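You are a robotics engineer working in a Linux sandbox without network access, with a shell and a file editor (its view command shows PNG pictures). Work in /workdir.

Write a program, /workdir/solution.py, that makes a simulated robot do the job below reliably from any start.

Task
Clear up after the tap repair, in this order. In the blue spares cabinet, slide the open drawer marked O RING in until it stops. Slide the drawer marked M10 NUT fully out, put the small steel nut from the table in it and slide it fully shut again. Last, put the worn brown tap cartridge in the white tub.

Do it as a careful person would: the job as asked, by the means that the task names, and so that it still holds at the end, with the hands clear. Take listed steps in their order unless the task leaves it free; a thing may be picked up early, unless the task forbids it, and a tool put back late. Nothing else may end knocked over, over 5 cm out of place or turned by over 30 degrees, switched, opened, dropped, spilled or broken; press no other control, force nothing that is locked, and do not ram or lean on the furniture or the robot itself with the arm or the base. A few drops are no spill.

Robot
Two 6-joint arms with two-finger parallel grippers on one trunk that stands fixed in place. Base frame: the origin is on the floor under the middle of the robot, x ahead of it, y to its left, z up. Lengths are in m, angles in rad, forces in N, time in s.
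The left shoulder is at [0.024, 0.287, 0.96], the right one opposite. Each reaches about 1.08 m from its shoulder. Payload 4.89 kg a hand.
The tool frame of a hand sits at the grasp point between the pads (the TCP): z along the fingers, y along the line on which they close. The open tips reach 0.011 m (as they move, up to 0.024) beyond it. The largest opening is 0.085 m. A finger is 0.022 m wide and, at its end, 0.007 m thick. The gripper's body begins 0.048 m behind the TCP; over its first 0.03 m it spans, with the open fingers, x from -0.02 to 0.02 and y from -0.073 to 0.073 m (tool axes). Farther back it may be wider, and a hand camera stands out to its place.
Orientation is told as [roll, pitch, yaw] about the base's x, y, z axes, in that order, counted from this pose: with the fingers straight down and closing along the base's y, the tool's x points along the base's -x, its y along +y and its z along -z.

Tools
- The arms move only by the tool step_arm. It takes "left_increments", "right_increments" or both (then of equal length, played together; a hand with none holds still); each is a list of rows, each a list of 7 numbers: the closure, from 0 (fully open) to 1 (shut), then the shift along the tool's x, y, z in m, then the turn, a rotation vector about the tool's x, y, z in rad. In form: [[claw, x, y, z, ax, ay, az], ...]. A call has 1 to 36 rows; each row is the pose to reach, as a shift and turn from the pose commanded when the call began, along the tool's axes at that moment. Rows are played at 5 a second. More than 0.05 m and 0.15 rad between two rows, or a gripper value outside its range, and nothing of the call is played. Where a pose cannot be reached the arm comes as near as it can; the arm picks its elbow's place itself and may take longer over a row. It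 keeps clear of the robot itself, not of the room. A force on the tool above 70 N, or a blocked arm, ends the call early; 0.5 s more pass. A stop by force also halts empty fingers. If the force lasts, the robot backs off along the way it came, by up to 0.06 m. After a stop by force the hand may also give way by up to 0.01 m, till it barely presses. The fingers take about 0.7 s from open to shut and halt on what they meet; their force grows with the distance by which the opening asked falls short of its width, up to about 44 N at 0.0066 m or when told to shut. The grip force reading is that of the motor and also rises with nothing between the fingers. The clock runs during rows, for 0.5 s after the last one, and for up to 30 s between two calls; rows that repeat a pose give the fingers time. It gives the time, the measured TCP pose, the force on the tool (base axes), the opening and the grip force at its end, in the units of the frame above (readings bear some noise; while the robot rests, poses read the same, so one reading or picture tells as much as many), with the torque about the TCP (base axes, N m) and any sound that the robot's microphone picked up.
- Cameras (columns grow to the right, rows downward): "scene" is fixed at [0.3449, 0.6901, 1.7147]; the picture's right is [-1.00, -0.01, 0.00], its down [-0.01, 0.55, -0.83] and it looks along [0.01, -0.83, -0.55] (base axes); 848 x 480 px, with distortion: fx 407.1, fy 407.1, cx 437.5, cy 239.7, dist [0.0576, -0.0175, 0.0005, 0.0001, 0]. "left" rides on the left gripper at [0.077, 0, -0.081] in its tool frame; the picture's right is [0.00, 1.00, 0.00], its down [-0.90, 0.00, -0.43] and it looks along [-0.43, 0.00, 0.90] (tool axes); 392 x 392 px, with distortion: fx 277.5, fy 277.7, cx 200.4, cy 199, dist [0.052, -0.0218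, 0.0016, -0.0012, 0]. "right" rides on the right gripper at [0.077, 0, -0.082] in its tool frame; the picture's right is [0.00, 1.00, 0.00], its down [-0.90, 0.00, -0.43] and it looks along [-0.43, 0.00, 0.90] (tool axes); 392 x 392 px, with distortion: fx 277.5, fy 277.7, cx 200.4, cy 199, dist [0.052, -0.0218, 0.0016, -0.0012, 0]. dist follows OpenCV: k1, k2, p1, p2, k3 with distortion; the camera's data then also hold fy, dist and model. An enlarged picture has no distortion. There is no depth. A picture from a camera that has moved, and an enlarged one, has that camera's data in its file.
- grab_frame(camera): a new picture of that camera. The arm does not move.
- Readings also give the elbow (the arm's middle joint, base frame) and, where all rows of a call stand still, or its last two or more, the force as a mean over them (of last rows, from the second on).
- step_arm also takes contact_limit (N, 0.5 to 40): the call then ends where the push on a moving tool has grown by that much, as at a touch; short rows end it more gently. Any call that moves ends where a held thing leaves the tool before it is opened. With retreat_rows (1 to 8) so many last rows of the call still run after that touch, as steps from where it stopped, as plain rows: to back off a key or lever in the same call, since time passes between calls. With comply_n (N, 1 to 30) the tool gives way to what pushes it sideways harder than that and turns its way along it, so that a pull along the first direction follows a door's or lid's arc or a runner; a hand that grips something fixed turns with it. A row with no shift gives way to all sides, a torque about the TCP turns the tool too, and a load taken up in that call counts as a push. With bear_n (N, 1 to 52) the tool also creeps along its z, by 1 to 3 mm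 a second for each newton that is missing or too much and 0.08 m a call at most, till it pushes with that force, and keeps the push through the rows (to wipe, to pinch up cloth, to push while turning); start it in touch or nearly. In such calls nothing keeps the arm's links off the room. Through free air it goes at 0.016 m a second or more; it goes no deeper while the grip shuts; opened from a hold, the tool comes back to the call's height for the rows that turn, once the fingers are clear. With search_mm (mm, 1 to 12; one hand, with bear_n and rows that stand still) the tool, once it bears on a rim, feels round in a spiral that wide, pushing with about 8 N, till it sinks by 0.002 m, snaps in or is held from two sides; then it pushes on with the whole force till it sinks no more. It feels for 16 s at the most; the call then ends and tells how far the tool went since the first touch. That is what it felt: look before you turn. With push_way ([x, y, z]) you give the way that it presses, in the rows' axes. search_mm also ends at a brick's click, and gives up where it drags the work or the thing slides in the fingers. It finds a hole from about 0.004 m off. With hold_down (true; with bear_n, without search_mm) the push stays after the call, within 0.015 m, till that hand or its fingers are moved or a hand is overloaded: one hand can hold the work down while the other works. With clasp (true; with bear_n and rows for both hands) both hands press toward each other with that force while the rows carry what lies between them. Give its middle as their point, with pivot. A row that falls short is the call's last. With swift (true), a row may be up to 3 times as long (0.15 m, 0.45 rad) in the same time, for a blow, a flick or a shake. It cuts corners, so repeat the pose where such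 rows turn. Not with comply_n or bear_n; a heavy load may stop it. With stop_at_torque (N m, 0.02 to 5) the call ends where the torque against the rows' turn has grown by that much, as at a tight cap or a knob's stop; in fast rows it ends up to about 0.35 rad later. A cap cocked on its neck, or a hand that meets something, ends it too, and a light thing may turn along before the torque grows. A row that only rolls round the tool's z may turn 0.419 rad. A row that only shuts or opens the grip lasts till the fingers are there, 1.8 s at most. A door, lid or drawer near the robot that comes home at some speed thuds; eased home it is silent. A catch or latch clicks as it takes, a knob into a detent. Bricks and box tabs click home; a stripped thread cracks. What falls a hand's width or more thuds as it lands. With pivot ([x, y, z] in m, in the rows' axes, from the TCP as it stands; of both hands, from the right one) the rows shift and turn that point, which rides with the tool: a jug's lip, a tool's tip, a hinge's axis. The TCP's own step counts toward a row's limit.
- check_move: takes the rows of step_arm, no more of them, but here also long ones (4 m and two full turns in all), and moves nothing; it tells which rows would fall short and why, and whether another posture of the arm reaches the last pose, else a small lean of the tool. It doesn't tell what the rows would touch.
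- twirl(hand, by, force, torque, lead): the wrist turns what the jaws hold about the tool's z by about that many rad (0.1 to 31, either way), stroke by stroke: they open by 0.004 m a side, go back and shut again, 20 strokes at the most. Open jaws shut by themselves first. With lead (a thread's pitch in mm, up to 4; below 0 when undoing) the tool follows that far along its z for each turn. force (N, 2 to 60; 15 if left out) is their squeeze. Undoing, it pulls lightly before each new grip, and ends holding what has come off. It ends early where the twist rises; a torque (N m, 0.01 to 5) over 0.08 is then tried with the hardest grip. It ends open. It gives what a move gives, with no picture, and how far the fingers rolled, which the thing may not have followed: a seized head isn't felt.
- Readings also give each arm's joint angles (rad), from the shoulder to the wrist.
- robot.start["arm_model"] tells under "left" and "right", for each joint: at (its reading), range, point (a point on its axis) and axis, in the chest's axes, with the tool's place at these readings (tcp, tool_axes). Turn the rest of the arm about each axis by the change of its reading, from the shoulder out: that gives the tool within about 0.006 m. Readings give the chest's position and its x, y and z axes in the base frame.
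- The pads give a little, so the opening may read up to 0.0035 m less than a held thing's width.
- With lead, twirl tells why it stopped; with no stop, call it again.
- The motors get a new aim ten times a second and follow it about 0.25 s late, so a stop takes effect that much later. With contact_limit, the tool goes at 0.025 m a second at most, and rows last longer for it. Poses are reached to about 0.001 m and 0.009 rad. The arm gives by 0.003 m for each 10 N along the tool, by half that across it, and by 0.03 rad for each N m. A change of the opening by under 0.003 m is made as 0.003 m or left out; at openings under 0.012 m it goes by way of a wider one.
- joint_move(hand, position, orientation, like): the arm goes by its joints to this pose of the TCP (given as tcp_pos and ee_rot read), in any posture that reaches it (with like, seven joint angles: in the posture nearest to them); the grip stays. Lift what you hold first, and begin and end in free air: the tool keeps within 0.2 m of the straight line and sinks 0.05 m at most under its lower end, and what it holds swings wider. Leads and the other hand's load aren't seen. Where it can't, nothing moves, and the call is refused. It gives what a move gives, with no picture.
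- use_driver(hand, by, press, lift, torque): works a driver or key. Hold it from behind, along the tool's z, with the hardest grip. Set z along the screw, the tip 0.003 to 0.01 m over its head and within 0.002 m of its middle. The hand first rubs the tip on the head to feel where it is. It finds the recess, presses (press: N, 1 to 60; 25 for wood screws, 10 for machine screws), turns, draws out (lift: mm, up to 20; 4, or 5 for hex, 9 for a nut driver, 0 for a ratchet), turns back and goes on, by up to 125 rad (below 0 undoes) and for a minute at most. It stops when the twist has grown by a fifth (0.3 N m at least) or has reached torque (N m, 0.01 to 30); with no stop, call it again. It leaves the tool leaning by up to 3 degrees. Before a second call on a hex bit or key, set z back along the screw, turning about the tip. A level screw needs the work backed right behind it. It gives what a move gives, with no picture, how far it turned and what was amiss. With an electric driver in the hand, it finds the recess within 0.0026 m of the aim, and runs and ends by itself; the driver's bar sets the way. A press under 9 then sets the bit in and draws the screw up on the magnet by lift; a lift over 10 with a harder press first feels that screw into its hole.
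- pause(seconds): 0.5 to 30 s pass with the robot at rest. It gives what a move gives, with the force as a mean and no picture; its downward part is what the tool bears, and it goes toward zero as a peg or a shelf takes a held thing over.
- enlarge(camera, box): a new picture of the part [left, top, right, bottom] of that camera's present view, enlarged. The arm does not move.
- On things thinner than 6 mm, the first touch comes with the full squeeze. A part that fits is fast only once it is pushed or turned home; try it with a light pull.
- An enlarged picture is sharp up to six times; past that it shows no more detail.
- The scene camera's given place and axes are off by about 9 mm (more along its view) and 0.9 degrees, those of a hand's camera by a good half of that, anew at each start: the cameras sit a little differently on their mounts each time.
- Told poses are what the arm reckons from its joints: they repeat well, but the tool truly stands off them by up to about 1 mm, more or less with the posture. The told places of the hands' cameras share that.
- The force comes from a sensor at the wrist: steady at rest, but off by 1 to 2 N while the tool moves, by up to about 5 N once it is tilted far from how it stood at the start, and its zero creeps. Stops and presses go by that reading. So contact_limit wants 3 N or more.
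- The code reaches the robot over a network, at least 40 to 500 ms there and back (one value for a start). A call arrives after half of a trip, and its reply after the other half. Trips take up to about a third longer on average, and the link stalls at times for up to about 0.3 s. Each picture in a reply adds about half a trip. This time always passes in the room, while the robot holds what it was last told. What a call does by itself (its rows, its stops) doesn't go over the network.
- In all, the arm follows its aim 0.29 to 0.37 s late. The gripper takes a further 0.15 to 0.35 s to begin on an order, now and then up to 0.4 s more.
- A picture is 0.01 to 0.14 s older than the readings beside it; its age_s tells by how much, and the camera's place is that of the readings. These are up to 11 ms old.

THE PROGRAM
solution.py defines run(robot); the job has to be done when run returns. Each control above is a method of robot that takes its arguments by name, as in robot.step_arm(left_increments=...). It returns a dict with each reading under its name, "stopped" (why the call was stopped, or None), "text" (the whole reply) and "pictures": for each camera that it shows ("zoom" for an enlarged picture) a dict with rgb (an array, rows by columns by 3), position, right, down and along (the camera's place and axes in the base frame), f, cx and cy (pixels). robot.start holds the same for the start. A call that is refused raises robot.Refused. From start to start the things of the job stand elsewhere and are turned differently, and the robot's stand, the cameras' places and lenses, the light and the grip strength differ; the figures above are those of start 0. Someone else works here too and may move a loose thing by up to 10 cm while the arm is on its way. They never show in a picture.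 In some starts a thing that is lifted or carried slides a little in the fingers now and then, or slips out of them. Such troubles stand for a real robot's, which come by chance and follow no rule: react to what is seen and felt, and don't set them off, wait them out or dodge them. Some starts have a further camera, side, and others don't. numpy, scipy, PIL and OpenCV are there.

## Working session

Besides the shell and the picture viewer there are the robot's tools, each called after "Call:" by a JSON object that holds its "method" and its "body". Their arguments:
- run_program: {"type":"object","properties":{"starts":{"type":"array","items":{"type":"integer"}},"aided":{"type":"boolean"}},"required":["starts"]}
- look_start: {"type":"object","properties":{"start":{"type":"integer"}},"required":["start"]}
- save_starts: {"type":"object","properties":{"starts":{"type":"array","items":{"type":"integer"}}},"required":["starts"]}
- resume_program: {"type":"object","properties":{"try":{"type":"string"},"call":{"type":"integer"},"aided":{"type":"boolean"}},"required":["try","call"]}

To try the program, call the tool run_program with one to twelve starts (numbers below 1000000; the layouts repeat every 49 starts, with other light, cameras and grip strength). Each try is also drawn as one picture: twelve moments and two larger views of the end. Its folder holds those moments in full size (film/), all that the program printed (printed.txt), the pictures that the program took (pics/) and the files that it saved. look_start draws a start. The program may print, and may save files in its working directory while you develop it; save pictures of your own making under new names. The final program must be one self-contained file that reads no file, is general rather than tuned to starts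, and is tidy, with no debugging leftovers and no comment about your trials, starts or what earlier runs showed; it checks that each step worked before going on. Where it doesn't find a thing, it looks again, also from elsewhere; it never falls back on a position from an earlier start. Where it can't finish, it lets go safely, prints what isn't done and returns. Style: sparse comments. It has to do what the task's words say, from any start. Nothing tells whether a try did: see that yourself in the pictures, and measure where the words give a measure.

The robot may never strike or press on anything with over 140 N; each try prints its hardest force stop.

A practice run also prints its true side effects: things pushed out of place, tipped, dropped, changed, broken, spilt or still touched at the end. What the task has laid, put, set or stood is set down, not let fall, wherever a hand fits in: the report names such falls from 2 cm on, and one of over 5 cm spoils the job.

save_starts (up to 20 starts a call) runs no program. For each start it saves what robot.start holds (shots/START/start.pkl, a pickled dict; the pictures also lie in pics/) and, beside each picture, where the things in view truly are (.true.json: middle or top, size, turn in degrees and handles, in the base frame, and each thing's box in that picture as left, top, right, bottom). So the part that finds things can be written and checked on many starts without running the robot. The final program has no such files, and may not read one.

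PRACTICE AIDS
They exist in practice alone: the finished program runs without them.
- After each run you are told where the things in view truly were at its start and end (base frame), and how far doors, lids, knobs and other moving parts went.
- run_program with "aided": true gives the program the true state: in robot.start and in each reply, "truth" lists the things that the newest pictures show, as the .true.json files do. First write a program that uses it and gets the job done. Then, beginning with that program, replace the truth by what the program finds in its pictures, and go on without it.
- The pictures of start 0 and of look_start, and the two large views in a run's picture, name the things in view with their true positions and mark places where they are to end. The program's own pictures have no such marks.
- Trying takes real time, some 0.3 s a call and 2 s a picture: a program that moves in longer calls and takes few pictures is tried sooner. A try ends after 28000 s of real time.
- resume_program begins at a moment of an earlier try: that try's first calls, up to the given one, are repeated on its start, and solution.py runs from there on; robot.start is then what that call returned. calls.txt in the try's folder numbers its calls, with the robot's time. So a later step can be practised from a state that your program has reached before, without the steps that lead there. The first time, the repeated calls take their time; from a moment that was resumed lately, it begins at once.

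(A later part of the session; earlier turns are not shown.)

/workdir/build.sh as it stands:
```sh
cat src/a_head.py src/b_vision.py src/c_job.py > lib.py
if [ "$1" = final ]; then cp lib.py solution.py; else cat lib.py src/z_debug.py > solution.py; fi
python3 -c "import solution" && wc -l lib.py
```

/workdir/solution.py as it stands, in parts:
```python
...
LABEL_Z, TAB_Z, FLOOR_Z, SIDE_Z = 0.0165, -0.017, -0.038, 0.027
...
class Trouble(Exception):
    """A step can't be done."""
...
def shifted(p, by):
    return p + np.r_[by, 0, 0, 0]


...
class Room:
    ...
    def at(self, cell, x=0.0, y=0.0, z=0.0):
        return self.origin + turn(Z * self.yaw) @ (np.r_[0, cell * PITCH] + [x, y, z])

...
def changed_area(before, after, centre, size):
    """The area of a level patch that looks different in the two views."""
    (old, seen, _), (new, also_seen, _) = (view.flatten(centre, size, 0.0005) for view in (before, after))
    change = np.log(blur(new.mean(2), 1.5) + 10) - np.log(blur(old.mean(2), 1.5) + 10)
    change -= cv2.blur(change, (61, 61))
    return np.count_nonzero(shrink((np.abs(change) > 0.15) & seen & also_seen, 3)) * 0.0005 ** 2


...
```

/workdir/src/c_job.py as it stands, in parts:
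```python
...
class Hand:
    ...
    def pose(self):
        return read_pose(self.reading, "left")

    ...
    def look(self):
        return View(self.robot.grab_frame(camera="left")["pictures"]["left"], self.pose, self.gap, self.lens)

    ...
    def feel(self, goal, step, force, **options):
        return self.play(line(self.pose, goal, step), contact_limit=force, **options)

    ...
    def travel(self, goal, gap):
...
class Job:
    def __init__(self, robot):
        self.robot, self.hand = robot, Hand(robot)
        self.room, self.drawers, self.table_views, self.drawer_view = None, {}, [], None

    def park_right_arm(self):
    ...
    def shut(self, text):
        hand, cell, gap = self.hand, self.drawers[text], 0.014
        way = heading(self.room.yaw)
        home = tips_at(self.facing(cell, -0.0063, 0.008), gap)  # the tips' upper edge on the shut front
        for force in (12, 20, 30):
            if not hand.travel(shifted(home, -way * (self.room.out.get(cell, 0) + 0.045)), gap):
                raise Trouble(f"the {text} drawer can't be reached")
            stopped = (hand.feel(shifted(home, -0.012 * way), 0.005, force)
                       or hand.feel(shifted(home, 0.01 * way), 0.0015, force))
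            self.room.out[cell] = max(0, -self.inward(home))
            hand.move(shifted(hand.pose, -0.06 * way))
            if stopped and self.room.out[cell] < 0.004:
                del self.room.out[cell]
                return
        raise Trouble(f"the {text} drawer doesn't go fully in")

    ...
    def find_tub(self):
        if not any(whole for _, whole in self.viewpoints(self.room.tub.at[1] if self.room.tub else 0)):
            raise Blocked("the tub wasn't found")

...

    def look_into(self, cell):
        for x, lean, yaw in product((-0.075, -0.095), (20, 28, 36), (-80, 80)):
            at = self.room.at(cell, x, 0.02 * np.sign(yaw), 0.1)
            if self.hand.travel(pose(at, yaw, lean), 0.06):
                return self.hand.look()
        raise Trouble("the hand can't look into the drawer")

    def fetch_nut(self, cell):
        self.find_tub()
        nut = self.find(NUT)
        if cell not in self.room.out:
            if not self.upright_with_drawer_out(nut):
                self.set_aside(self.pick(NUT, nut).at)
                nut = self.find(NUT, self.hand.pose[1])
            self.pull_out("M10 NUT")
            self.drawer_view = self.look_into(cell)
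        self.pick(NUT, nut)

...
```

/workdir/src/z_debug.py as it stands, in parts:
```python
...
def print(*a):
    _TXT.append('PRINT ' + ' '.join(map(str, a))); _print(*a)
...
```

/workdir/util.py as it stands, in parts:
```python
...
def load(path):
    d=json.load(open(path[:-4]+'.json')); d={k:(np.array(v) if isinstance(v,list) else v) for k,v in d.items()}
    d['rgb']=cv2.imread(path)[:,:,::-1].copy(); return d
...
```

View /workdir/runs/019_start180/film.png

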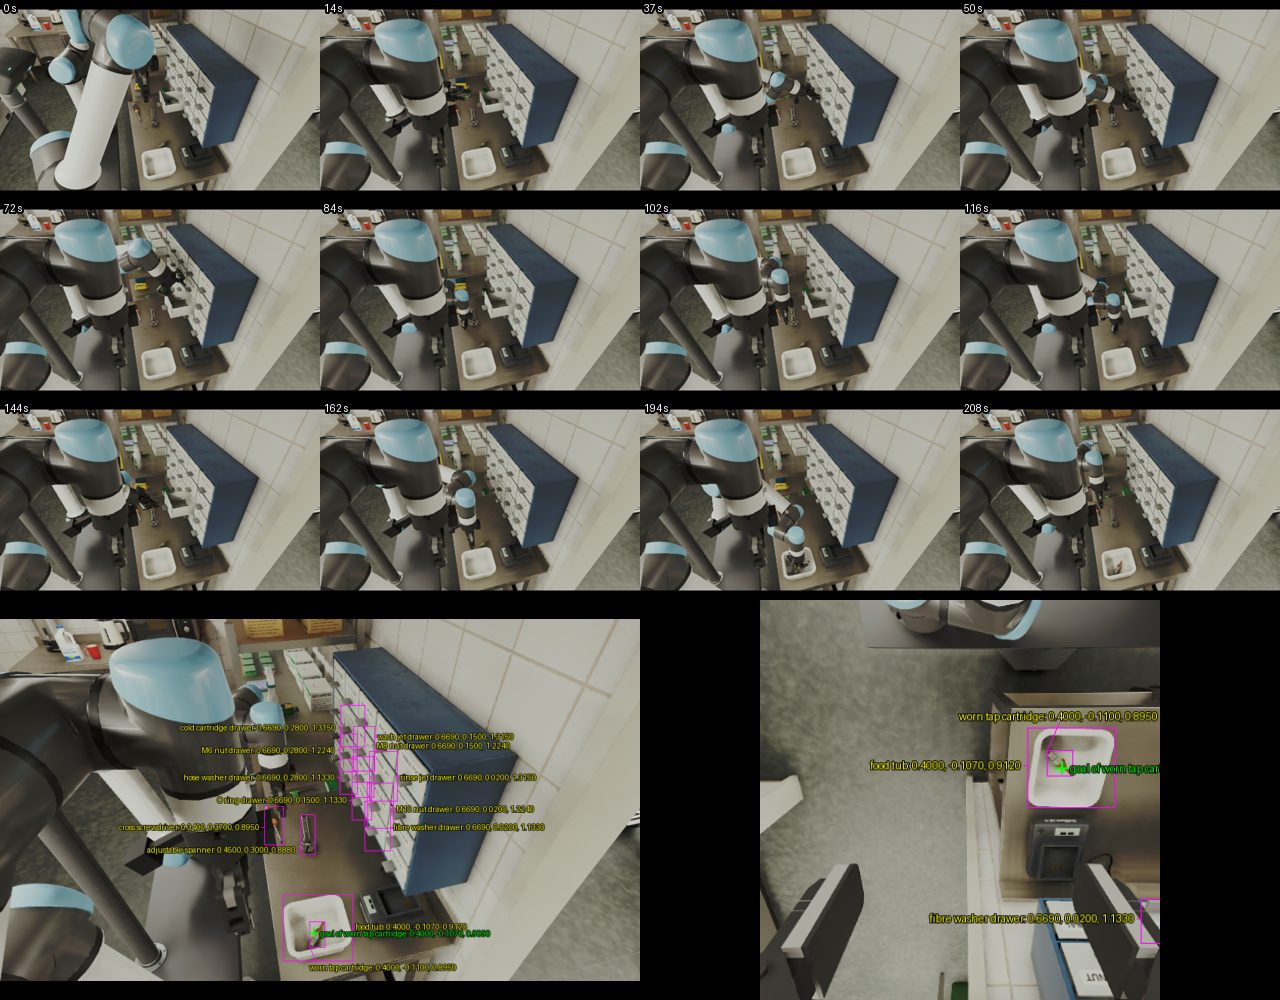

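```bash
cd /workdir && python3 -c "
from PIL import Image
ims=[Image.open(f'runs/019_start180/pics/{n}_left.png').convert('RGB').resize((784,784),Image.BICUBIC) for n in ('046','097')]
W=Image.new('RGB',(1568,784))
for i,m in enumerate(ims): W.paste(m,(784*i,0))
W.save('v/a.png')"; sed -n 84,112p runs/019_start180/calls.txt | cut -c1-200; grep -n "\[1[345][0-9]\]" runs/019_start180/log.txt | cut -c1-260; grep -h "changed" runs/01[89]*/log.txt; grep -c thud runs/01[89]*/log.txt
```

```text
84 157.0 s step_arm
85 157.1 s check_move
86 159.6 s step_arm
87 161.5 s step_arm
88 161.6 s grab_frame
89 162.2 s check_move
90 164.1 s step_arm
91 164.2 s grab_frame
92 165.4 s enlarge
93 165.9 s check_move
94 167.7 s step_arm
95 167.7 s grab_frame
96 168.9 s enlarge
97 169.4 s check_move
98 170.6 s step_arm
99 175.3 s step_arm
100 178.2 s step_arm
101 179.3 s step_arm
102 180.9 s step_arm
103 182.6 s step_arm
104 183.0 s check_move
105 185.3 s step_arm
106 185.4 s grab_frame
107 190.0 s step_arm
108 194.2 s step_arm
109 195.7 s step_arm
110 197.3 s step_arm
111 197.3 s check_move
112 199.9 s step_arm
51:[132] SLIP from [0.534  0.0197 1.3334] [  0. -18.  -0.] at [0.5547 0.0195 1.2601] [  0. -18.   0.] gap 0.0 stopped in row 16 (left hand): the held thing left the tool; the commanded pose is now the measured one | 'topped in row 16 (left hand): the held thin
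53:[134] no way to [ 0.5357 -0.0007  1.3422] [  0. -20. -80.]
54:[134] no way to [0.5356 0.0393 1.3422] [  0. -20.  80.]
55:[139] fingers 0.060 -> 0.0595
57:[139] == nut_into_drawer None out {(0, 0): np.float64(0.11977126958734903)}
58:[152] feel False err [-0.2 -0.4 -0.1] F [-2.7, 0.9, 0.3] gap 0.0139 
59:[156] SOUND/STOP ['heard: thud'] stopped in row 13 (left hand): the force on the tool changed by as much as was asked; the commanded pose now lies on the row's line, as far along as the tool got
60:[156] feel True err [-10.3   0.1   0.2] F [-3.2, 1.4, -0.1] gap 0.0136 stopped in row 13 (left hand): the force on the tool changed
61:[157] == shut None out {}
[37] SOUND/STOP ['heard: thud'] stopped in row 12 (left hand): the force on the tool changed by as much as was asked; the commanded pose now lies on the row's line, as far along as the tool got
[37] feel True err [-10.7  -0.1   0.7] F [-5.5, 0.3, -2.1] gap 0.014 stopped in row 12 (left hand): the force on the tool changed
[64] feel True err [30.4  0.7  0.5] F [-0.9, -1.9, -1.1] gap 0.032 stopped in row 12 (left hand): the force on the tool changed
[88] feel True err [ 0.  -0.1  6.9] F [0.6, 0.0, 1.2] gap 0.0276 stopped in row 11 (left hand): the force on the tool changed
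[111] feel True err [-1.6  0.   7.6] F [-0.5, 0.5, 1.0] gap 0.012 stopped in row 16 (left hand): the force on the tool changed
  #11 changed 1840 mm2
[135] feel True err [-11.2  -0.2   0.1] F [-5.1, 1.0, -1.1] gap 0.0136 stopped in row 12 (left hand): the force on the tool changed
[159] feel True err [ 0.  -0.1  7. ] F [0.3, 0.4, 1.1] gap 0.0384 stopped in row 11 (left hand): the force on the tool changed
[176] feel True err [ 0.3  0.4 11. ] F [0.4, 0.7, 1.0] gap 0.02 stopped in row 20 (left hand): the force on the tool changed
[38] feel True err [-12.2  -0.7  -0.7] F [1.5, 1.3, 2.6] gap 0.014 stopped in row 12 (left hand): the force on the tool changed
[65] feel True err [30.2  0.5 -0. ] F [4.7, 0.2, 3.2] gap 0.032 stopped in row 13 (left hand): the force on the tool changed
[91] feel True err [ 0.1 -0.1  6.7] F [1.3, 0.0, 0.8] gap 0.0276 stopped in row 12 (left hand): the force on the tool changed
[113] feel True err [-1.8  0.3  7.5] F [0.9, -0.1, 2.1] gap 0.012 stopped in row 17 (left hand): the force on the tool changed
  #11 changed 1820 mm2
[138] feel True err [-12.1   0.1  -0.3] F [-1.6, 1.5, 1.9] gap 0.014 stopped in row 11 (left hand): the force on the tool changed
[163] feel True err [-0.1 -0.5  6.4] F [1.3, -0.1, 1.1] gap 0.0384 stopped in row 12 (left hand): the force on the tool changed
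[181] feel True err [ 0.2  0.4 10.9] F [0.9, -0.1, 0.9] gap 0.02 stopped in row 20 (left hand): the force on the tool changed
[38] feel True err [-9.7 -0.1  0.4] F [-4.3, 1.5, -1.8] gap 0.0132 stopped in row 13 (left hand): the force on the tool changed
[66] feel True err [30.1 -0.6  0.7] F [-2.5, 1.2, -2.4] gap 0.0319 stopped in row 13 (left hand): the force on the tool changed
[92] feel True err [-0.2  0.7  7.2] F [-0.9, 0.5, 0.0] gap 0.0276 stopped in row 12 (left hand): the force on the tool changed
[114] feel True err [-1.8 -0.2  6.9] F [-1.1, 0.6, -1.3] gap 0.0115 stopped in row 15 (left hand): the force on the tool changed
  #12 changed 1794 mm2
[139] feel True err [-10.   -0.1  -0.2] F [-5.3, 1.5, -3.0] gap 0.0144 stopped in row 13 (left hand): the force on the tool changed
[164] feel True err [ 0.2 -0.1  7.1] F [-0.6, 0.4, 0.3] gap 0.0379 stopped in row 11 (left hand): the force on the tool changed
[182] feel True err [-0.1  0.5 11.1] F [0.0, 0.4, 1.1] gap 0.0199 stopped in row 20 (left hand): the force on the tool changed
[36] feel True err [-11.    0.5   0.1] F [-3.3, -1.4, -0.9] gap 0.0144 stopped in row 12 (left hand): the force on the tool changed
[62] feel True err [30.2  0.  -0.2] F [5.0, -4.4, 0.3] gap 0.032 stopped in row 12 (left hand): the force on the tool changed
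[86] feel True err [ 0.5 -0.4  7.6] F [0.1, -0.4, 1.0] gap 0.0275 stopped in row 10 (left hand): the force on the tool changed
[108] feel True err [-1.4  0.1  6.9] F [-0.7, -0.7, 0.8] gap 0.0121 stopped in row 17 (left hand): the force on the tool changed
  #11 changed 1980 mm2
[131] feel True err [-11.1   0.1   0.3] F [-1.2, -2.0, -0.9] gap 0.0144 stopped in row 12 (left hand): the force on the tool changed
[154] feel True err [-0.  -0.3  7.5] F [0.7, -0.2, 0.5] gap 0.0376 stopped in row 11 (left hand): the force on the tool changed
[171] feel True err [-0.3 -0.4 11. ] F [0.5, -0.3, 1.1] gap 0.02 stopped in row 21 (left hand): the force on the tool changed
[37] feel True err [-10.8  -0.   -0.3] F [-2.3, 0.1, -2.1] gap 0.0136 stopped in row 13 (left hand): the force on the tool changed
[64] feel True err [30.1  1.1  0.4] F [3.6, -1.0, -1.0] gap 0.0318 stopped in row 13 (left hand): the force on the tool changed
[90] feel True err [ 0.7 -0.3  6.7] F [-0.2, 0.5, 0.6] gap 0.0276 stopped in row 12 (left hand): the force on the tool changed
[110] feel True err [-1.4 -0.   7.3] F [-0.4, 0.5, 0.9] gap 0.0119 stopped in row 17 (left hand): the force on the tool changed
  #11 changed 2156 mm2
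[134] SOUND/STOP ['heard: thud'] stopped in row 12 (left hand): the force on the tool changed by as much as was asked; the commanded pose now lies on the row's line, as far along as the tool got
[134] feel True err [-11.2  -0.2   0.8] F [-2.5, 0.7, -1.3] gap 0.014 stopped in row 12 (left hand): the force on the tool changed
[158] feel True err [0.1 0.1 6.9] F [0.0, 0.9, 0.9] gap 0.0374 stopped in row 12 (left hand): the force on the tool changed
[176] feel True err [-0.1  0.  10.8] F [-0.1, -0.2, 1.0] gap 0.0199 stopped in row 21 (left hand): the force on the tool changed
[38] SOUND/STOP ['heard: thud'] stopped in row 12 (left hand): the force on the tool changed by as much as was asked; the commanded pose now lies on the row's line, as far along as the tool got
[38] feel True err [-10.7  -0.1  -0.1] F [0.6, 0.5, -2.8] gap 0.014 stopped in row 12 (left hand): the force on the tool changed
[66] feel True err [30.4 -0.   0. ] F [2.3, 1.3, -2.5] gap 0.032 stopped in row 13 (left hand): the force on the tool changed
[91] feel True err [-0.8  0.2  6.6] F [-0.3, 0.0, -0.1] gap 0.0284 stopped in row 10 (left hand): the force on the tool changed
[111] feel True err [-1.5 -0.2  7.6] F [0.1, -0.1, -0.8] gap 0.012 stopped in row 16 (left hand): the force on the tool changed
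  #12 changed 2170 mm2
[135] feel True err [-10.7   0.1   0.8] F [-2.0, 1.4, -1.5] gap 0.0144 stopped in row 13 (left hand): the force on the tool changed
[160] feel True err [-0.1 -0.4  6.8] F [0.2, -0.1, -0.2] gap 0.038 stopped in row 12 (left hand): the force on the tool changed
[176] feel True err [-0.8 -0.1 13.9] F [0.4, -0.1, -0.8] gap 0.02 stopped in row 16 (left hand): the force on the tool changed
[40] feel True err [-9.1  0.1  0.1] F [-2.5, -0.1, -0.7] gap 0.0141 stopped in row 14 (left hand): the force on the tool changed
[69] feel True err [30.3  0.5  0.1] F [0.1, 0.5, 0.2] gap 0.0319 stopped in row 13 (left hand): the force on the tool changed
[96] feel True err [-0.1 -0.1  6.8] F [-0.1, 0.8, 1.5] gap 0.0276 stopped in row 10 (left hand): the force on the tool changed
[119] feel True err [-1.   0.4  6.9] F [-0.9, 0.6, 1.6] gap 0.012 stopped in row 17 (left hand): the force on the tool changed
  #11 changed 2142 mm2
[145] feel True err [-9.5 -0.1  0. ] F [-4.8, 0.0, -0.8] gap 0.0141 stopped in row 14 (left hand): the force on the tool changed
[171] feel True err [-0.3 -0.   6.7] F [0.4, 0.8, 0.9] gap 0.0376 stopped in row 12 (left hand): the force on the tool changed
[190] feel True err [ 0.1 -0.2 10.9] F [-0.4, 0.2, 1.3] gap 0.0199 stopped in row 20 (left hand): the force on the tool changed
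[37] feel True err [-9.4 -0.1  0. ] F [-0.2, -0.3, -0.3] gap 0.0132 stopped in row 13 (left hand): the force on the tool changed
[64] feel True err [29.7 -0.   0.2] F [2.1, -1.4, 1.2] gap 0.0319 stopped in row 13 (left hand): the force on the tool changed
[87] feel True err [ 0.1 -0.3  7.2] F [0.5, -0.6, 0.2] gap 0.0276 stopped in row 11 (left hand): the force on the tool changed
[109] feel True err [-1.5  0.3  7.4] F [1.0, -1.8, 1.3] gap 0.012 stopped in row 17 (left hand): the force on the tool changed
  #12 changed 2328 mm2
[134] SOUND/STOP ['heard: thud'] stopped in row 13 (left hand): the force on the tool changed by as much as was asked; the commanded pose now lies on the row's line, as far along as the tool got
[134] feel True err [-9.9  0.   0.2] F [-1.0, -0.6, 0.5] gap 0.0139 stopped in row 13 (left hand): the force on the tool changed
[156] feel True err [-1.1  0.1  7.2] F [0.3, -1.8, 0.5] gap 0.0377 stopped in row 11 (left hand): the force on the tool changed
[173] feel True err [-1.1  0.5 10.9] F [0.2, -0.9, 0.3] gap 0.0199 stopped in row 20 (left hand): the force on the tool changed
[41] SOUND/STOP ['heard: thud'] stopped in row 13 (left hand): the force on the tool changed by as much as was asked; the commanded pose now lies on the row's line, as far along as the tool got
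[41] feel True err [-10.3   0.   -0. ] F [-2.4, 0.0, 0.0] gap 0.0139 stopped in row 13 (left hand): the force on the tool changed
[72] feel True err [0.1 1.5 6.7] F [0.4, -1.2, 0.2] gap 0.0281 stopped in row 11 (left hand): the force on the tool changed
[95] feel True err [2.1 1.7 7. ] F [1.1, -0.8, 0.0] gap 0.0112 stopped in row 18 (left hand): the force on the tool changed
[122] feel True err [30.   0.4  0.5] F [-1.2, -2.0, 1.9] gap 0.032 stopped in row 13 (left hand): the force on the tool changed
[150] feel True err [-0.5  0.3  6.9] F [-0.1, -1.6, 0.0] gap 0.0275 stopped in row 12 (left hand): the force on the tool changed
[173] feel True err [-1.9 -0.   7.7] F [0.3, -1.7, 0.8] gap 0.0112 stopped in row 17 (left hand): the force on the tool changed
  #15 changed 2164 mm2
[200] feel True err [-10.6   0.3   0.2] F [-2.9, -1.4, 0.2] gap 0.0136 stopped in row 12 (left hand): the force on the tool changed
[228] feel True err [-0.1  0.1  7. ] F [0.2, -1.4, 0.5] gap 0.0376 stopped in row 11 (left hand): the force on the tool changed
[247] feel True err [-0.1 -0.6 10.9] F [1.1, -1.4, 0.8] gap 0.0201 stopped in row 19 (left hand): the force on the tool changed
[37] feel True err [-9.9 -0.1  0. ] F [-2.1, 0.6, 1.0] gap 0.0139 stopped in row 12 (left hand): the force on the tool changed
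[64] feel True err [29.4 -0.4 -0.3] F [0.5, -1.1, 2.1] gap 0.032 stopped in row 14 (left hand): the force on the tool changed
[89] feel True err [0.1 0.3 7.3] F [0.0, -0.2, 1.5] gap 0.0275 stopped in row 10 (left hand): the force on the tool changed
[110] feel True err [-1.5 -0.3  6.3] F [0.4, -0.5, 1.3] gap 0.0116 stopped in row 18 (left hand): the force on the tool changed
  #11 changed 1709 mm2
[135] SOUND/STOP ['heard: thud'] stopped in row 13 (left hand): the force on the tool changed by as much as was asked; the commanded pose now lies on the row's line, as far along as the tool got
[135] feel True err [-10.1  -0.4   0.2] F [-1.9, 0.5, 0.7] gap 0.0136 stopped in row 13 (left hand): the force on the tool changed
[159] feel True err [ 0.4 -0.2  7.2] F [0.6, -0.4, 1.2] gap 0.0384 stopped in row 11 (left hand): the force on the tool changed
[176] feel True err [ 0.   0.2 11. ] F [0.6, -0.3, 1.1] gap 0.0201 stopped in row 20 (left hand): the force on the tool changed
[40] feel True err [-10.4  -0.3  -0.2] F [0.2, 0.2, 0.6] gap 0.014 stopped in row 12 (left hand): the force on the tool changed
[71] feel True err [30.   0.4 -0.1] F [1.9, 0.5, 3.1] gap 0.0325 stopped in row 13 (left hand): the force on the tool changed
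[98] feel True err [-0.9  0.2  6.9] F [-0.1, 0.5, 0.3] gap 0.0276 stopped in row 11 (left hand): the force on the tool changed
[121] feel True err [-1.2  0.4  7.2] F [-0.1, 0.4, 0.5] gap 0.0115 stopped in row 17 (left hand): the force on the tool changed
  #12 changed 2058 mm2
[147] feel True err [-10.4  -0.3   0.1] F [-0.1, 0.4, 1.8] gap 0.014 stopped in row 12 (left hand): the force on the tool changed
[174] feel True err [-0.1 -0.2  6.7] F [0.4, 0.5, 0.3] gap 0.0374 stopped in row 12 (left hand): the force on the tool changed
[193] feel True err [ 0.2  0.  10.9] F [0.1, -0.1, -0.6] gap 0.0199 stopped in row 19 (left hand): the force on the tool changed
[41] SOUND/STOP ['heard: thud'] stopped in row 12 (left hand): the force on the tool changed by as much as was asked; the commanded pose now lies on the row's line, as far along as the tool got
[41] feel True err [-11.4  -0.4  -0. ] F [-1.5, 0.6, -0.6] gap 0.0136 stopped in row 12 (left hand): the force on the tool changed
[72] feel True err [30.2  0.2 -0.1] F [4.7, -0.4, -0.1] gap 0.032 stopped in row 13 (left hand): the force on the tool changed
[101] feel True err [-0.   0.1  6.2] F [0.0, -0.3, 0.9] gap 0.0276 stopped in row 12 (left hand): the force on the tool changed
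[124] feel True err [-1.5 -0.1  7.5] F [0.3, -0.3, 0.8] gap 0.0112 stopped in row 16 (left hand): the force on the tool changed
  #11 changed 1704 mm2
[151] feel True err [-11.1   0.3  -0.1] F [-1.2, 0.1, -0.3] gap 0.014 stopped in row 13 (left hand): the force on the tool changed
[180] feel True err [ 0.3 -0.4  6. ] F [0.1, 0.1, 0.6] gap 0.038 stopped in row 12 (left hand): the force on the tool changed
[198] feel True err [ 0.3 -0.4 11.3] F [-0.8, -0.4, 0.3] gap 0.02 stopped in row 19 (left hand): the force on the tool changed
[37] feel True err [-9.9  0.4 -0.1] F [-3.3, 0.5, 0.4] gap 0.0143 stopped in row 13 (left hand): the force on the tool changed
[63] feel True err [30.2  0.5 -0.1] F [2.2, 0.6, 1.9] gap 0.0319 stopped in row 12 (left hand): the force on the tool changed
[87] feel True err [-0.1 -0.1  7.1] F [0.1, 0.1, 0.4] gap 0.0276 stopped in row 11 (left hand): the force on the tool changed
[116] feel True err [-0.1 -0.3  7. ] F [0.0, 0.0, 0.5] gap 0.0279 stopped in row 11 (left hand): the force on the tool changed
  #16 changed 2133 mm2
[156] SOUND/STOP ['heard: thud'] stopped in row 13 (left hand): the force on the tool changed by as much as was asked; the commanded pose now lies on the row's line, as far along as the tool got
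[156] feel True err [-10.3   0.1   0.2] F [-3.2, 1.4, -0.1] gap 0.0136 stopped in row 13 (left hand): the force on the tool changed
[178] feel True err [ 0.3 -0.7  7.1] F [-0.3, 0.2, 1.0] gap 0.0375 stopped in row 11 (left hand): the force on the tool changed
[194] feel True err [ 0.5 -0.7 13.6] F [0.0, -0.4, 0.6] gap 0.0201 stopped in row 18 (left hand): the force on the tool changed
[42] feel True err [-10.9  -0.4  -0.2] F [-0.9, -0.6, 0.9] gap 0.0137 stopped in row 13 (left hand): the force on the tool changed
[73] feel True err [29.7 -0.1  0.4] F [1.7, -1.2, 1.5] gap 0.032 stopped in row 13 (left hand): the force on the tool changed
[101] feel True err [ 0.4 -0.2  6.9] F [-0.3, 1.1, 0.2] gap 0.0277 stopped in row 12 (left hand): the force on the tool changed
[126] feel True err [-1.6  0.2  7.1] F [0.7, -0.3, 0.8] gap 0.0115 stopped in row 18 (left hand): the force on the tool changed
  #11 changed 2048 mm2
[152] feel True err [-11.1   0.    0.2] F [-4.4, 0.8, -0.3] gap 0.0133 stopped in row 12 (left hand): the force on the tool changed
[180] feel True err [ 0.5 -0.1  6.9] F [-0.5, 1.3, 0.3] gap 0.0374 stopped in row 10 (left hand): the force on the tool changed
[200] feel True err [ 1.   0.4 10.9] F [-1.3, 0.8, 0.1] gap 0.0202 stopped in row 20 (left hand): the force on the tool changed
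[37] SOUND/STOP ['heard: thud'] stopped in row 13 (left hand): the force on the tool changed by as much as was asked; the commanded pose now lies on the row's line, as far along as the tool got
[37] feel True err [-10.3  -0.1   0.3] F [-2.0, 1.2, -1.0] gap 0.0141 stopped in row 13 (left hand): the force on the tool changed
[65] feel True err [30.   0.3  0.1] F [0.1, 0.2, 1.3] gap 0.0319 stopped in row 13 (left hand): the force on the tool changed
[89] feel True err [-0.6 -0.1  7.2] F [0.4, 0.2, 0.8] gap 0.0285 stopped in row 10 (left hand): the force on the tool changed
[112] feel True err [-1.4  0.3  7.6] F [0.3, 0.0, 0.5] gap 0.0122 stopped in row 17 (left hand): the force on the tool changed
  #11 changed 1802 mm2
[137] feel True err [-10.6  -0.1   0. ] F [-2.0, 1.5, -0.2] gap 0.0141 stopped in row 12 (left hand): the force on the tool changed
[161] feel True err [-0.   0.2  7.4] F [-0.2, 0.7, 1.3] gap 0.038 stopped in row 10 (left hand): the force on the tool changed
[178] feel True err [-0.1 -0.6 12.7] F [1.1, 1.0, 0.1] gap 0.0201 stopped in row 17 (left hand): the force on the tool changed
[36] feel True err [-10.7   0.2   1. ] F [-1.7, 5.1, -0.7] gap 0.0136 stopped in row 12 (left hand): the force on the tool changed
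[62] feel True err [29.5  0.3 -0.5] F [0.1, 3.7, -0.5] gap 0.032 stopped in row 14 (left hand): the force on the tool changed
[87] feel True err [ 0.2 -0.5  6.5] F [-0.1, -0.3, 0.5] gap 0.0275 stopped in row 11 (left hand): the force on the tool changed
[107] feel True err [-1.3 -0.3  7.9] F [-0.3, 2.1, 1.0] gap 0.0112 stopped in row 16 (left hand): the force on the tool changed
  #11 changed 2196 mm2
[131] SOUND/STOP ['heard: thud'] stopped in row 12 (left hand): the force on the tool changed by as much as was asked; the commanded pose now lies on the row's line, as far along as the tool got
[131] feel True err [-10.8   0.1  -0.5] F [-1.5, 4.6, -0.6] gap 0.0136 stopped in row 12 (left hand): the force on the tool changed
[153] feel True err [ 0.7 -0.5  6.6] F [-0.1, -0.1, 0.7] gap 0.0381 stopped in row 12 (left hand): the force on the tool changed
[169] feel True err [ 0.4  0.2 11.2] F [-0.5, -0.6, 0.4] gap 0.0201 stopped in row 20 (left hand): the force on the tool changed
[38] SOUND/STOP ['heard: thud'] stopped in row 12 (left hand): the force on the tool changed by as much as was asked; the commanded pose now lies on the row's line, as far along as the tool got
[38] feel True err [-10.6   0.2   0.3] F [0.5, -0.9, 0.7] gap 0.0137 stopped in row 12 (left hand): the force on the tool changed
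[66] feel True err [30.3 -0.7  0. ] F [3.9, -0.7, 0.5] gap 0.0319 stopped in row 13 (left hand): the force on the tool changed
[93] feel True err [-0.1 -0.4  6.9] F [0.2, 0.8, 1.0] gap 0.0276 stopped in row 12 (left hand): the force on the tool changed
[116] feel True err [-1.1  0.1  8.3] F [0.3, -0.4, 1.0] gap 0.012 stopped in row 17 (left hand): the force on the tool changed
  #11 changed 1700 mm2
[141] SOUND/STOP ['heard: thud'] stopped in row 13 (left hand): the force on the tool changed by as much as was asked; the commanded pose now lies on the row's line, as far along as the tool got
[141] feel True err [-10.4   0.5  -0.1] F [-0.7, -0.4, 1.0] gap 0.0137 stopped in row 13 (left hand): the force on the tool changed
[165] feel True err [0.  0.3 6.8] F [0.8, 0.1, 1.3] gap 0.038 stopped in row 12 (left hand): the force on the tool changed
[183] feel True err [-1.3  0.5 11.3] F [0.2, 0.8, 0.9] gap 0.0199 stopped in row 18 (left hand): the force on the tool changed
[36] SOUND/STOP ['heard: thud'] stopped in row 13 (left hand): the force on the tool changed by as much as was asked; the commanded pose now lies on the row's line, as far along as the tool got
[36] feel True err [-9.3 -0.1 -0. ] F [-1.0, -1.0, -0.7] gap 0.0137 stopped in row 13 (left hand): the force on the tool changed
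[63] feel True err [30.   0.8  0.1] F [-0.1, -1.0, -0.2] gap 0.0319 stopped in row 13 (left hand): the force on the tool changed
[88] feel True err [ 0.2 -0.5  7.4] F [0.3, -0.1, 1.1] gap 0.0285 stopped in row 10 (left hand): the force on the tool changed
[107] feel True err [-1.8 -0.4  6.1] F [0.1, -0.3, 1.1] gap 0.0122 stopped in row 17 (left hand): the force on the tool changed
  #12 changed 1588 mm2
[131] SOUND/STOP ['heard: thud'] stopped in row 13 (left hand): the force on the tool changed by as much as was asked; the commanded pose now lies on the row's line, as far along as the tool got
[131] feel True err [-9.8  0.   0.3] F [-3.9, 0.5, -0.7] gap 0.0141 stopped in row 13 (left hand): the force on the tool changed
[154] feel True err [-0.5 -0.1  7.5] F [0.2, -0.5, 0.9] gap 0.0384 stopped in row 11 (left hand): the force on the tool changed
[170] feel True err [ 0.5  0.2 11.1] F [-0.1, -0.8, 1.2] gap 0.0201 stopped in row 20 (left hand): the force on the tool changed
runs/018_start157/log.txt:1
runs/018_start160/log.txt:0
runs/018_start168/log.txt:0
runs/018_start169/log.txt:0
runs/018_start171/log.txt:1
runs/018_start172/log.txt:1
runs/018_start173/log.txt:0
runs/018_start174/log.txt:1
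runs/018_start188/log.txt:1
runs/019_start175/log.txt:1
runs/019_start176/log.txt:0
runs/019_start177/log.txt:1
runs/019_start180/log.txt:2
runs/019_start182/log.txt:0
runs/019_start183/log.txt:1
runs/019_start185/log.txt:1
runs/019_start186/log.txt:2
runs/019_start189/log.txt:2
```

View /workdir/v/a.png

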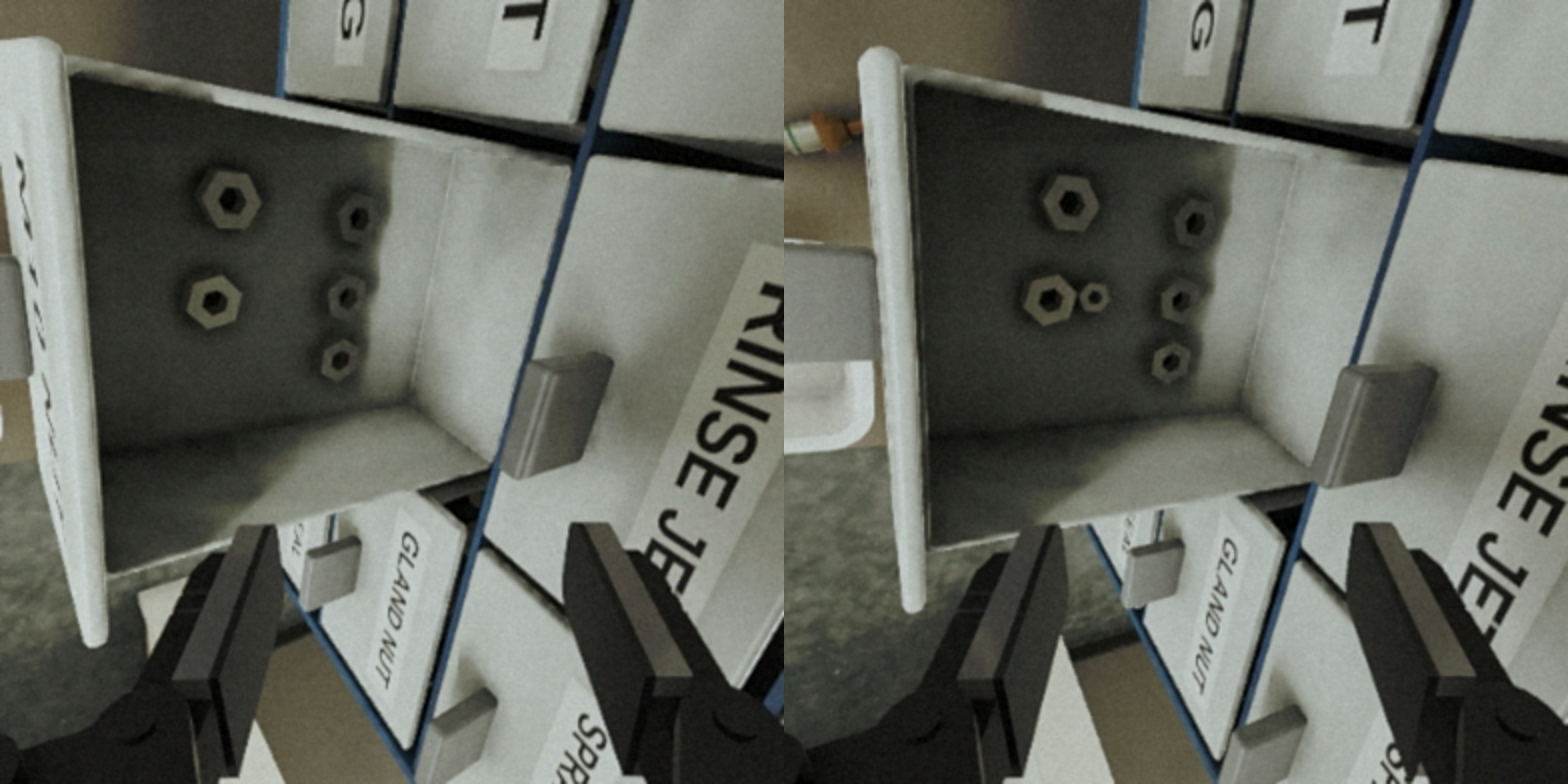

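```bash
cd /workdir && grep -o "changed [0-9]* mm2" runs/0*/log.txt | awk -F'[/: ]' '{printf "%s:%s  ", $2, $5} END {print ""}'; cat src/z_debug.py; grep -n "no way" runs/019_start175/log.txt | head -20 | cut -c1-150; python3 - <<'E'
import json
for n in ('046','097'):
    d=json.load(open(f'runs/019_start180/pics/{n}_left.json')); print(n,d['position'],d['along'])
E
```

```text
009_start53:121  009_start63:88  009_start92:178  010_start102:222  010_start103:134  010_start110:91  010_start113:148  010_start114:99  010_start135:124  010_start143:90  010_start144:89  011_start115:87  011_start117:119  011_start118:109  011_start121:311  011_start130:104  011_start132:269  011_start142:117  012_start130:268  013_start104:204  013_start105:130  013_start106:293  013_start107:143  013_start129:180  013_start139:710  013_start145:124  013_start146:201  018_start157:1840  018_start160:1820  018_start168:1794  018_start169:1980  018_start171:2156  018_start172:2170  018_start173:2142  018_start174:2328  018_start188:2164  019_start175:1709  019_start176:2058  019_start177:1704  019_start180:2133  019_start182:2048  019_start183:1802  019_start185:2196  019_start186:1700  019_start189:1588  


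# ---- dev hooks ----
import time as _time, pickle as _pickle
np.set_printoptions(precision=4, suppress=True, linewidth=160)
_LOG = []; _TXT = []
_print = print
def print(*a):
    _TXT.append('PRINT ' + ' '.join(map(str, a))); _print(*a)
def _wrap(owner, name, show):
    g = globals(); f = getattr(owner, name) if owner else g[name]
    def w(*a, **k):
        r = f(*a, **k)
        s = show(r, *a, **k)
        if s: _TXT.append(s)
        return r
    setattr(owner, name, w) if owner else g.__setitem__(name, w)
def _p(p): return f"{p[:3]} {np.degrees(p[3:]).round(0)}"
def _t(h): return f"[{h.reading['t']:.0f}]"
def _th(t): return f"{t.at[:2]} {np.degrees(t.yaw):.0f}" if t else None
_wrap(Hand, 'feel', lambda r, h, goal, step, force, **k: f"{_t(h)} feel {r} err {((h.pose-goal)[:3]*1000).round(1)} F {h.reading['left_wrist_force']} gap {h.gap} {(h.reading['stopped'] or '')[:60]}")
_wrap(Hand, 'descend', lambda r, h, *a: f"{_t(h)} descend {r*1000:.1f}")
_wrap(Hand, 'fingers', lambda r, h, g: f"{_t(h)} fingers {g:.3f} -> {h.gap}")
_wrap(Hand, 'choose', lambda r, h, *g: f"{_t(h)} choose " + (f"{_p(r[0].pose)} gap {r[0].gap} cost {r[0].cost:.1f} via {len(r[1])}" if r[0] else "NONE"))
_wrap(Hand, 'travel', lambda r, h, goal, gap: None if r else f"{_t(h)} no way to {_p(goal)}")
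_wrap(Hand, 'play', lambda r, h, poses, **k: (f"{_t(h)} SOUND/STOP {[l for l in h.reading['text'].splitlines() if 'thud' in l]} {h.reading['stopped']}" if (r and not k) or 'thud' in h.reading['text'] else None) or (f"{_t(h)} short {_p(h.pose-poses[-1])}" if not r and np.abs(h.pose-poses[-1])[:3].max()>0.003 else None))
def _keep(r, h, *a):
    _LOG.append(r); return None
_wrap(Hand, 'look', _keep); _wrap(Hand, 'zoom', _keep)
_wrap(None, 'fit_cabinet', lambda r, room, views: f"cabinet {room.origin} yaw {np.degrees(room.yaw):.2f} cells {len(room.cells)} lens {r}")
_wrap(None, 'read_label', lambda r, room, v, text, c: f"label {text} {r} {room.at(r[0]) if r else ''}")
_wrap(None, 'match_tub', lambda r, v: f"  #{len(_LOG)-1} tub {r[0]:.2f} {_th(r[1])}")
_wrap(None, 'match_nut', lambda r, *a: f"  #{len(_LOG)-1} nut {r[0]:.2f} {_th(r[1])} {'edge' if a[2] else ''}")
_wrap(None, 'match_brown', lambda r, v, *a: f"  #{len(_LOG)-1} brown " + ' | '.join(f"{s:.2f} {_th(t)} pale {pale_against_brown(v,t):.2f}" for s, t in r if s > 0.4))
_wrap(None, 'match_outline', lambda r, v, c, size, *a: f"    shape {r[0]:.2f}" if size == 0.1 else None)
for _n in ('shut', 'pull_out', 'set_aside', 'upright_with_drawer_out', 'nut_into_drawer', 'cartridge_into_tub'):
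    _wrap(Job, _n, lambda r, j, *a, _n=_n: f"{_t(j.hand)} == {_n} {r} out {j.room.out}")
_wrap(None, 'changed_area', lambda r, *a: f"  #{len(_LOG)-1} changed {r*1e6:.0f} mm2")
_wrap(None, 'ring_against_ground', lambda r, *a: f"    ring {r:.2f}")
_play = Hand.play
def _play2(h, poses, **k):
    p0 = h.pose
    try: return _play(h, poses, **k)
    except Missed:
        _TXT.append(f"{_t(h)} SLIP from {_p(p0)} at {_p(h.pose)} gap {h.gap} {h.reading['stopped']} | {h.reading['text'].split('chest axes')[-1][55:300]!r}"); raise
Hand.play = _play2
_run = run
def run(robot):
    try:
        _run(robot)
    finally:
        open('log.txt', 'w').write('\n'.join(_TXT) + '\n')
        _pickle.dump([dict(v.__dict__) for v in _LOG], open('views.pkl', 'wb'))
20:[68] no way to [ 0.4355 -0.0002  1.3429] [  0. -20. -80.]
21:[68] no way to [0.4355 0.0398 1.3429] [  0. -20.  80.]
22:[68] no way to [ 0.4355 -0.0002  1.3429] [  0. -28. -80.]
23:[68] no way to [0.4355 0.0398 1.3429] [  0. -28.  80.]
38:[113] no way to [ 0.4355 -0.0002  1.3429] [  0. -20. -80.]
39:[113] no way to [0.4355 0.0398 1.3429] [  0. -20.  80.]
046 [0.4771, 0.0753, 1.4001] [0.5919, -0.4218, -0.6869]
097 [0.4866, 0.0747, 1.4083] [0.488, -0.4245, -0.7627]
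```

```bash
cd /workdir && python3 - <<'E'
import re
p='src/c_job.py'; s=open(p).read()
old=s[s.index("    def look_into(self, cell):"):s.index("    def fetch_nut(self, cell):")]
new='''    def look_into(self, cell):
        """Looks into the drawer, always from the same pose, so that the pictures can be compared."""
        for p in self.lookout or [pose(self.room.at(cell, x, 0.02 * np.sign(yaw), 0.1), yaw, lean)
                                  for x, lean, yaw in product((-0.075, -0.095), (28, 36), (-80, 80))]:
            if self.hand.travel(p, 0.06):
                self.lookout = [p]
                return self.hand.look()
        raise Trouble("the hand can't look into the drawer")

'''
s=s.replace(old,new)
s=s.replace("""        self.room, self.drawers, self.table_views, self.drawer_view = None, {}, [], None
""","""        self.room, self.drawers, self.table_views, self.lookout, self.drawer_view = None, {}, [], [], None
""")
s=s.replace("""            stopped = (hand.feel(shifted(home, -0.012 * way), 0.005, force)
                       or hand.feel(shifted(home, 0.01 * way), 0.0015, force))""","""            stopped = (hand.feel(shifted(home, -0.006 * way), 0.005, force)
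                       or hand.feel(shifted(home, 0.01 * way), 0.0007, force))""")
open(p,'w').write(s)
E
cat > src/z_exp.py <<'E'

# experiment: the check with no nut put in
_fetch = Job.fetch_nut
def _fetch2(j, cell):
    _pick = j.pick
    def pick(kind, thing):
        if j.drawer_view is not None and not hasattr(j, 'base'):
            j.base = 1
            j.find_tub()
            floor = j.room.at(cell, -0.05, 0, FLOOR_Z + 0.003)
            _TXT.append('BASELINE')
            changed_area(j.drawer_view, j.look_into(cell), floor, (0.13, 0.11))
        return _pick(kind, thing)
    j.pick = pick
    try: return _fetch(j, cell)
    finally: del j.pick
Job.fetch_nut = _fetch2
E
sh build.sh && cat src/z_exp.py >> solution.py && python3 -c "import solution"
```

```text
1029 lib.py
```

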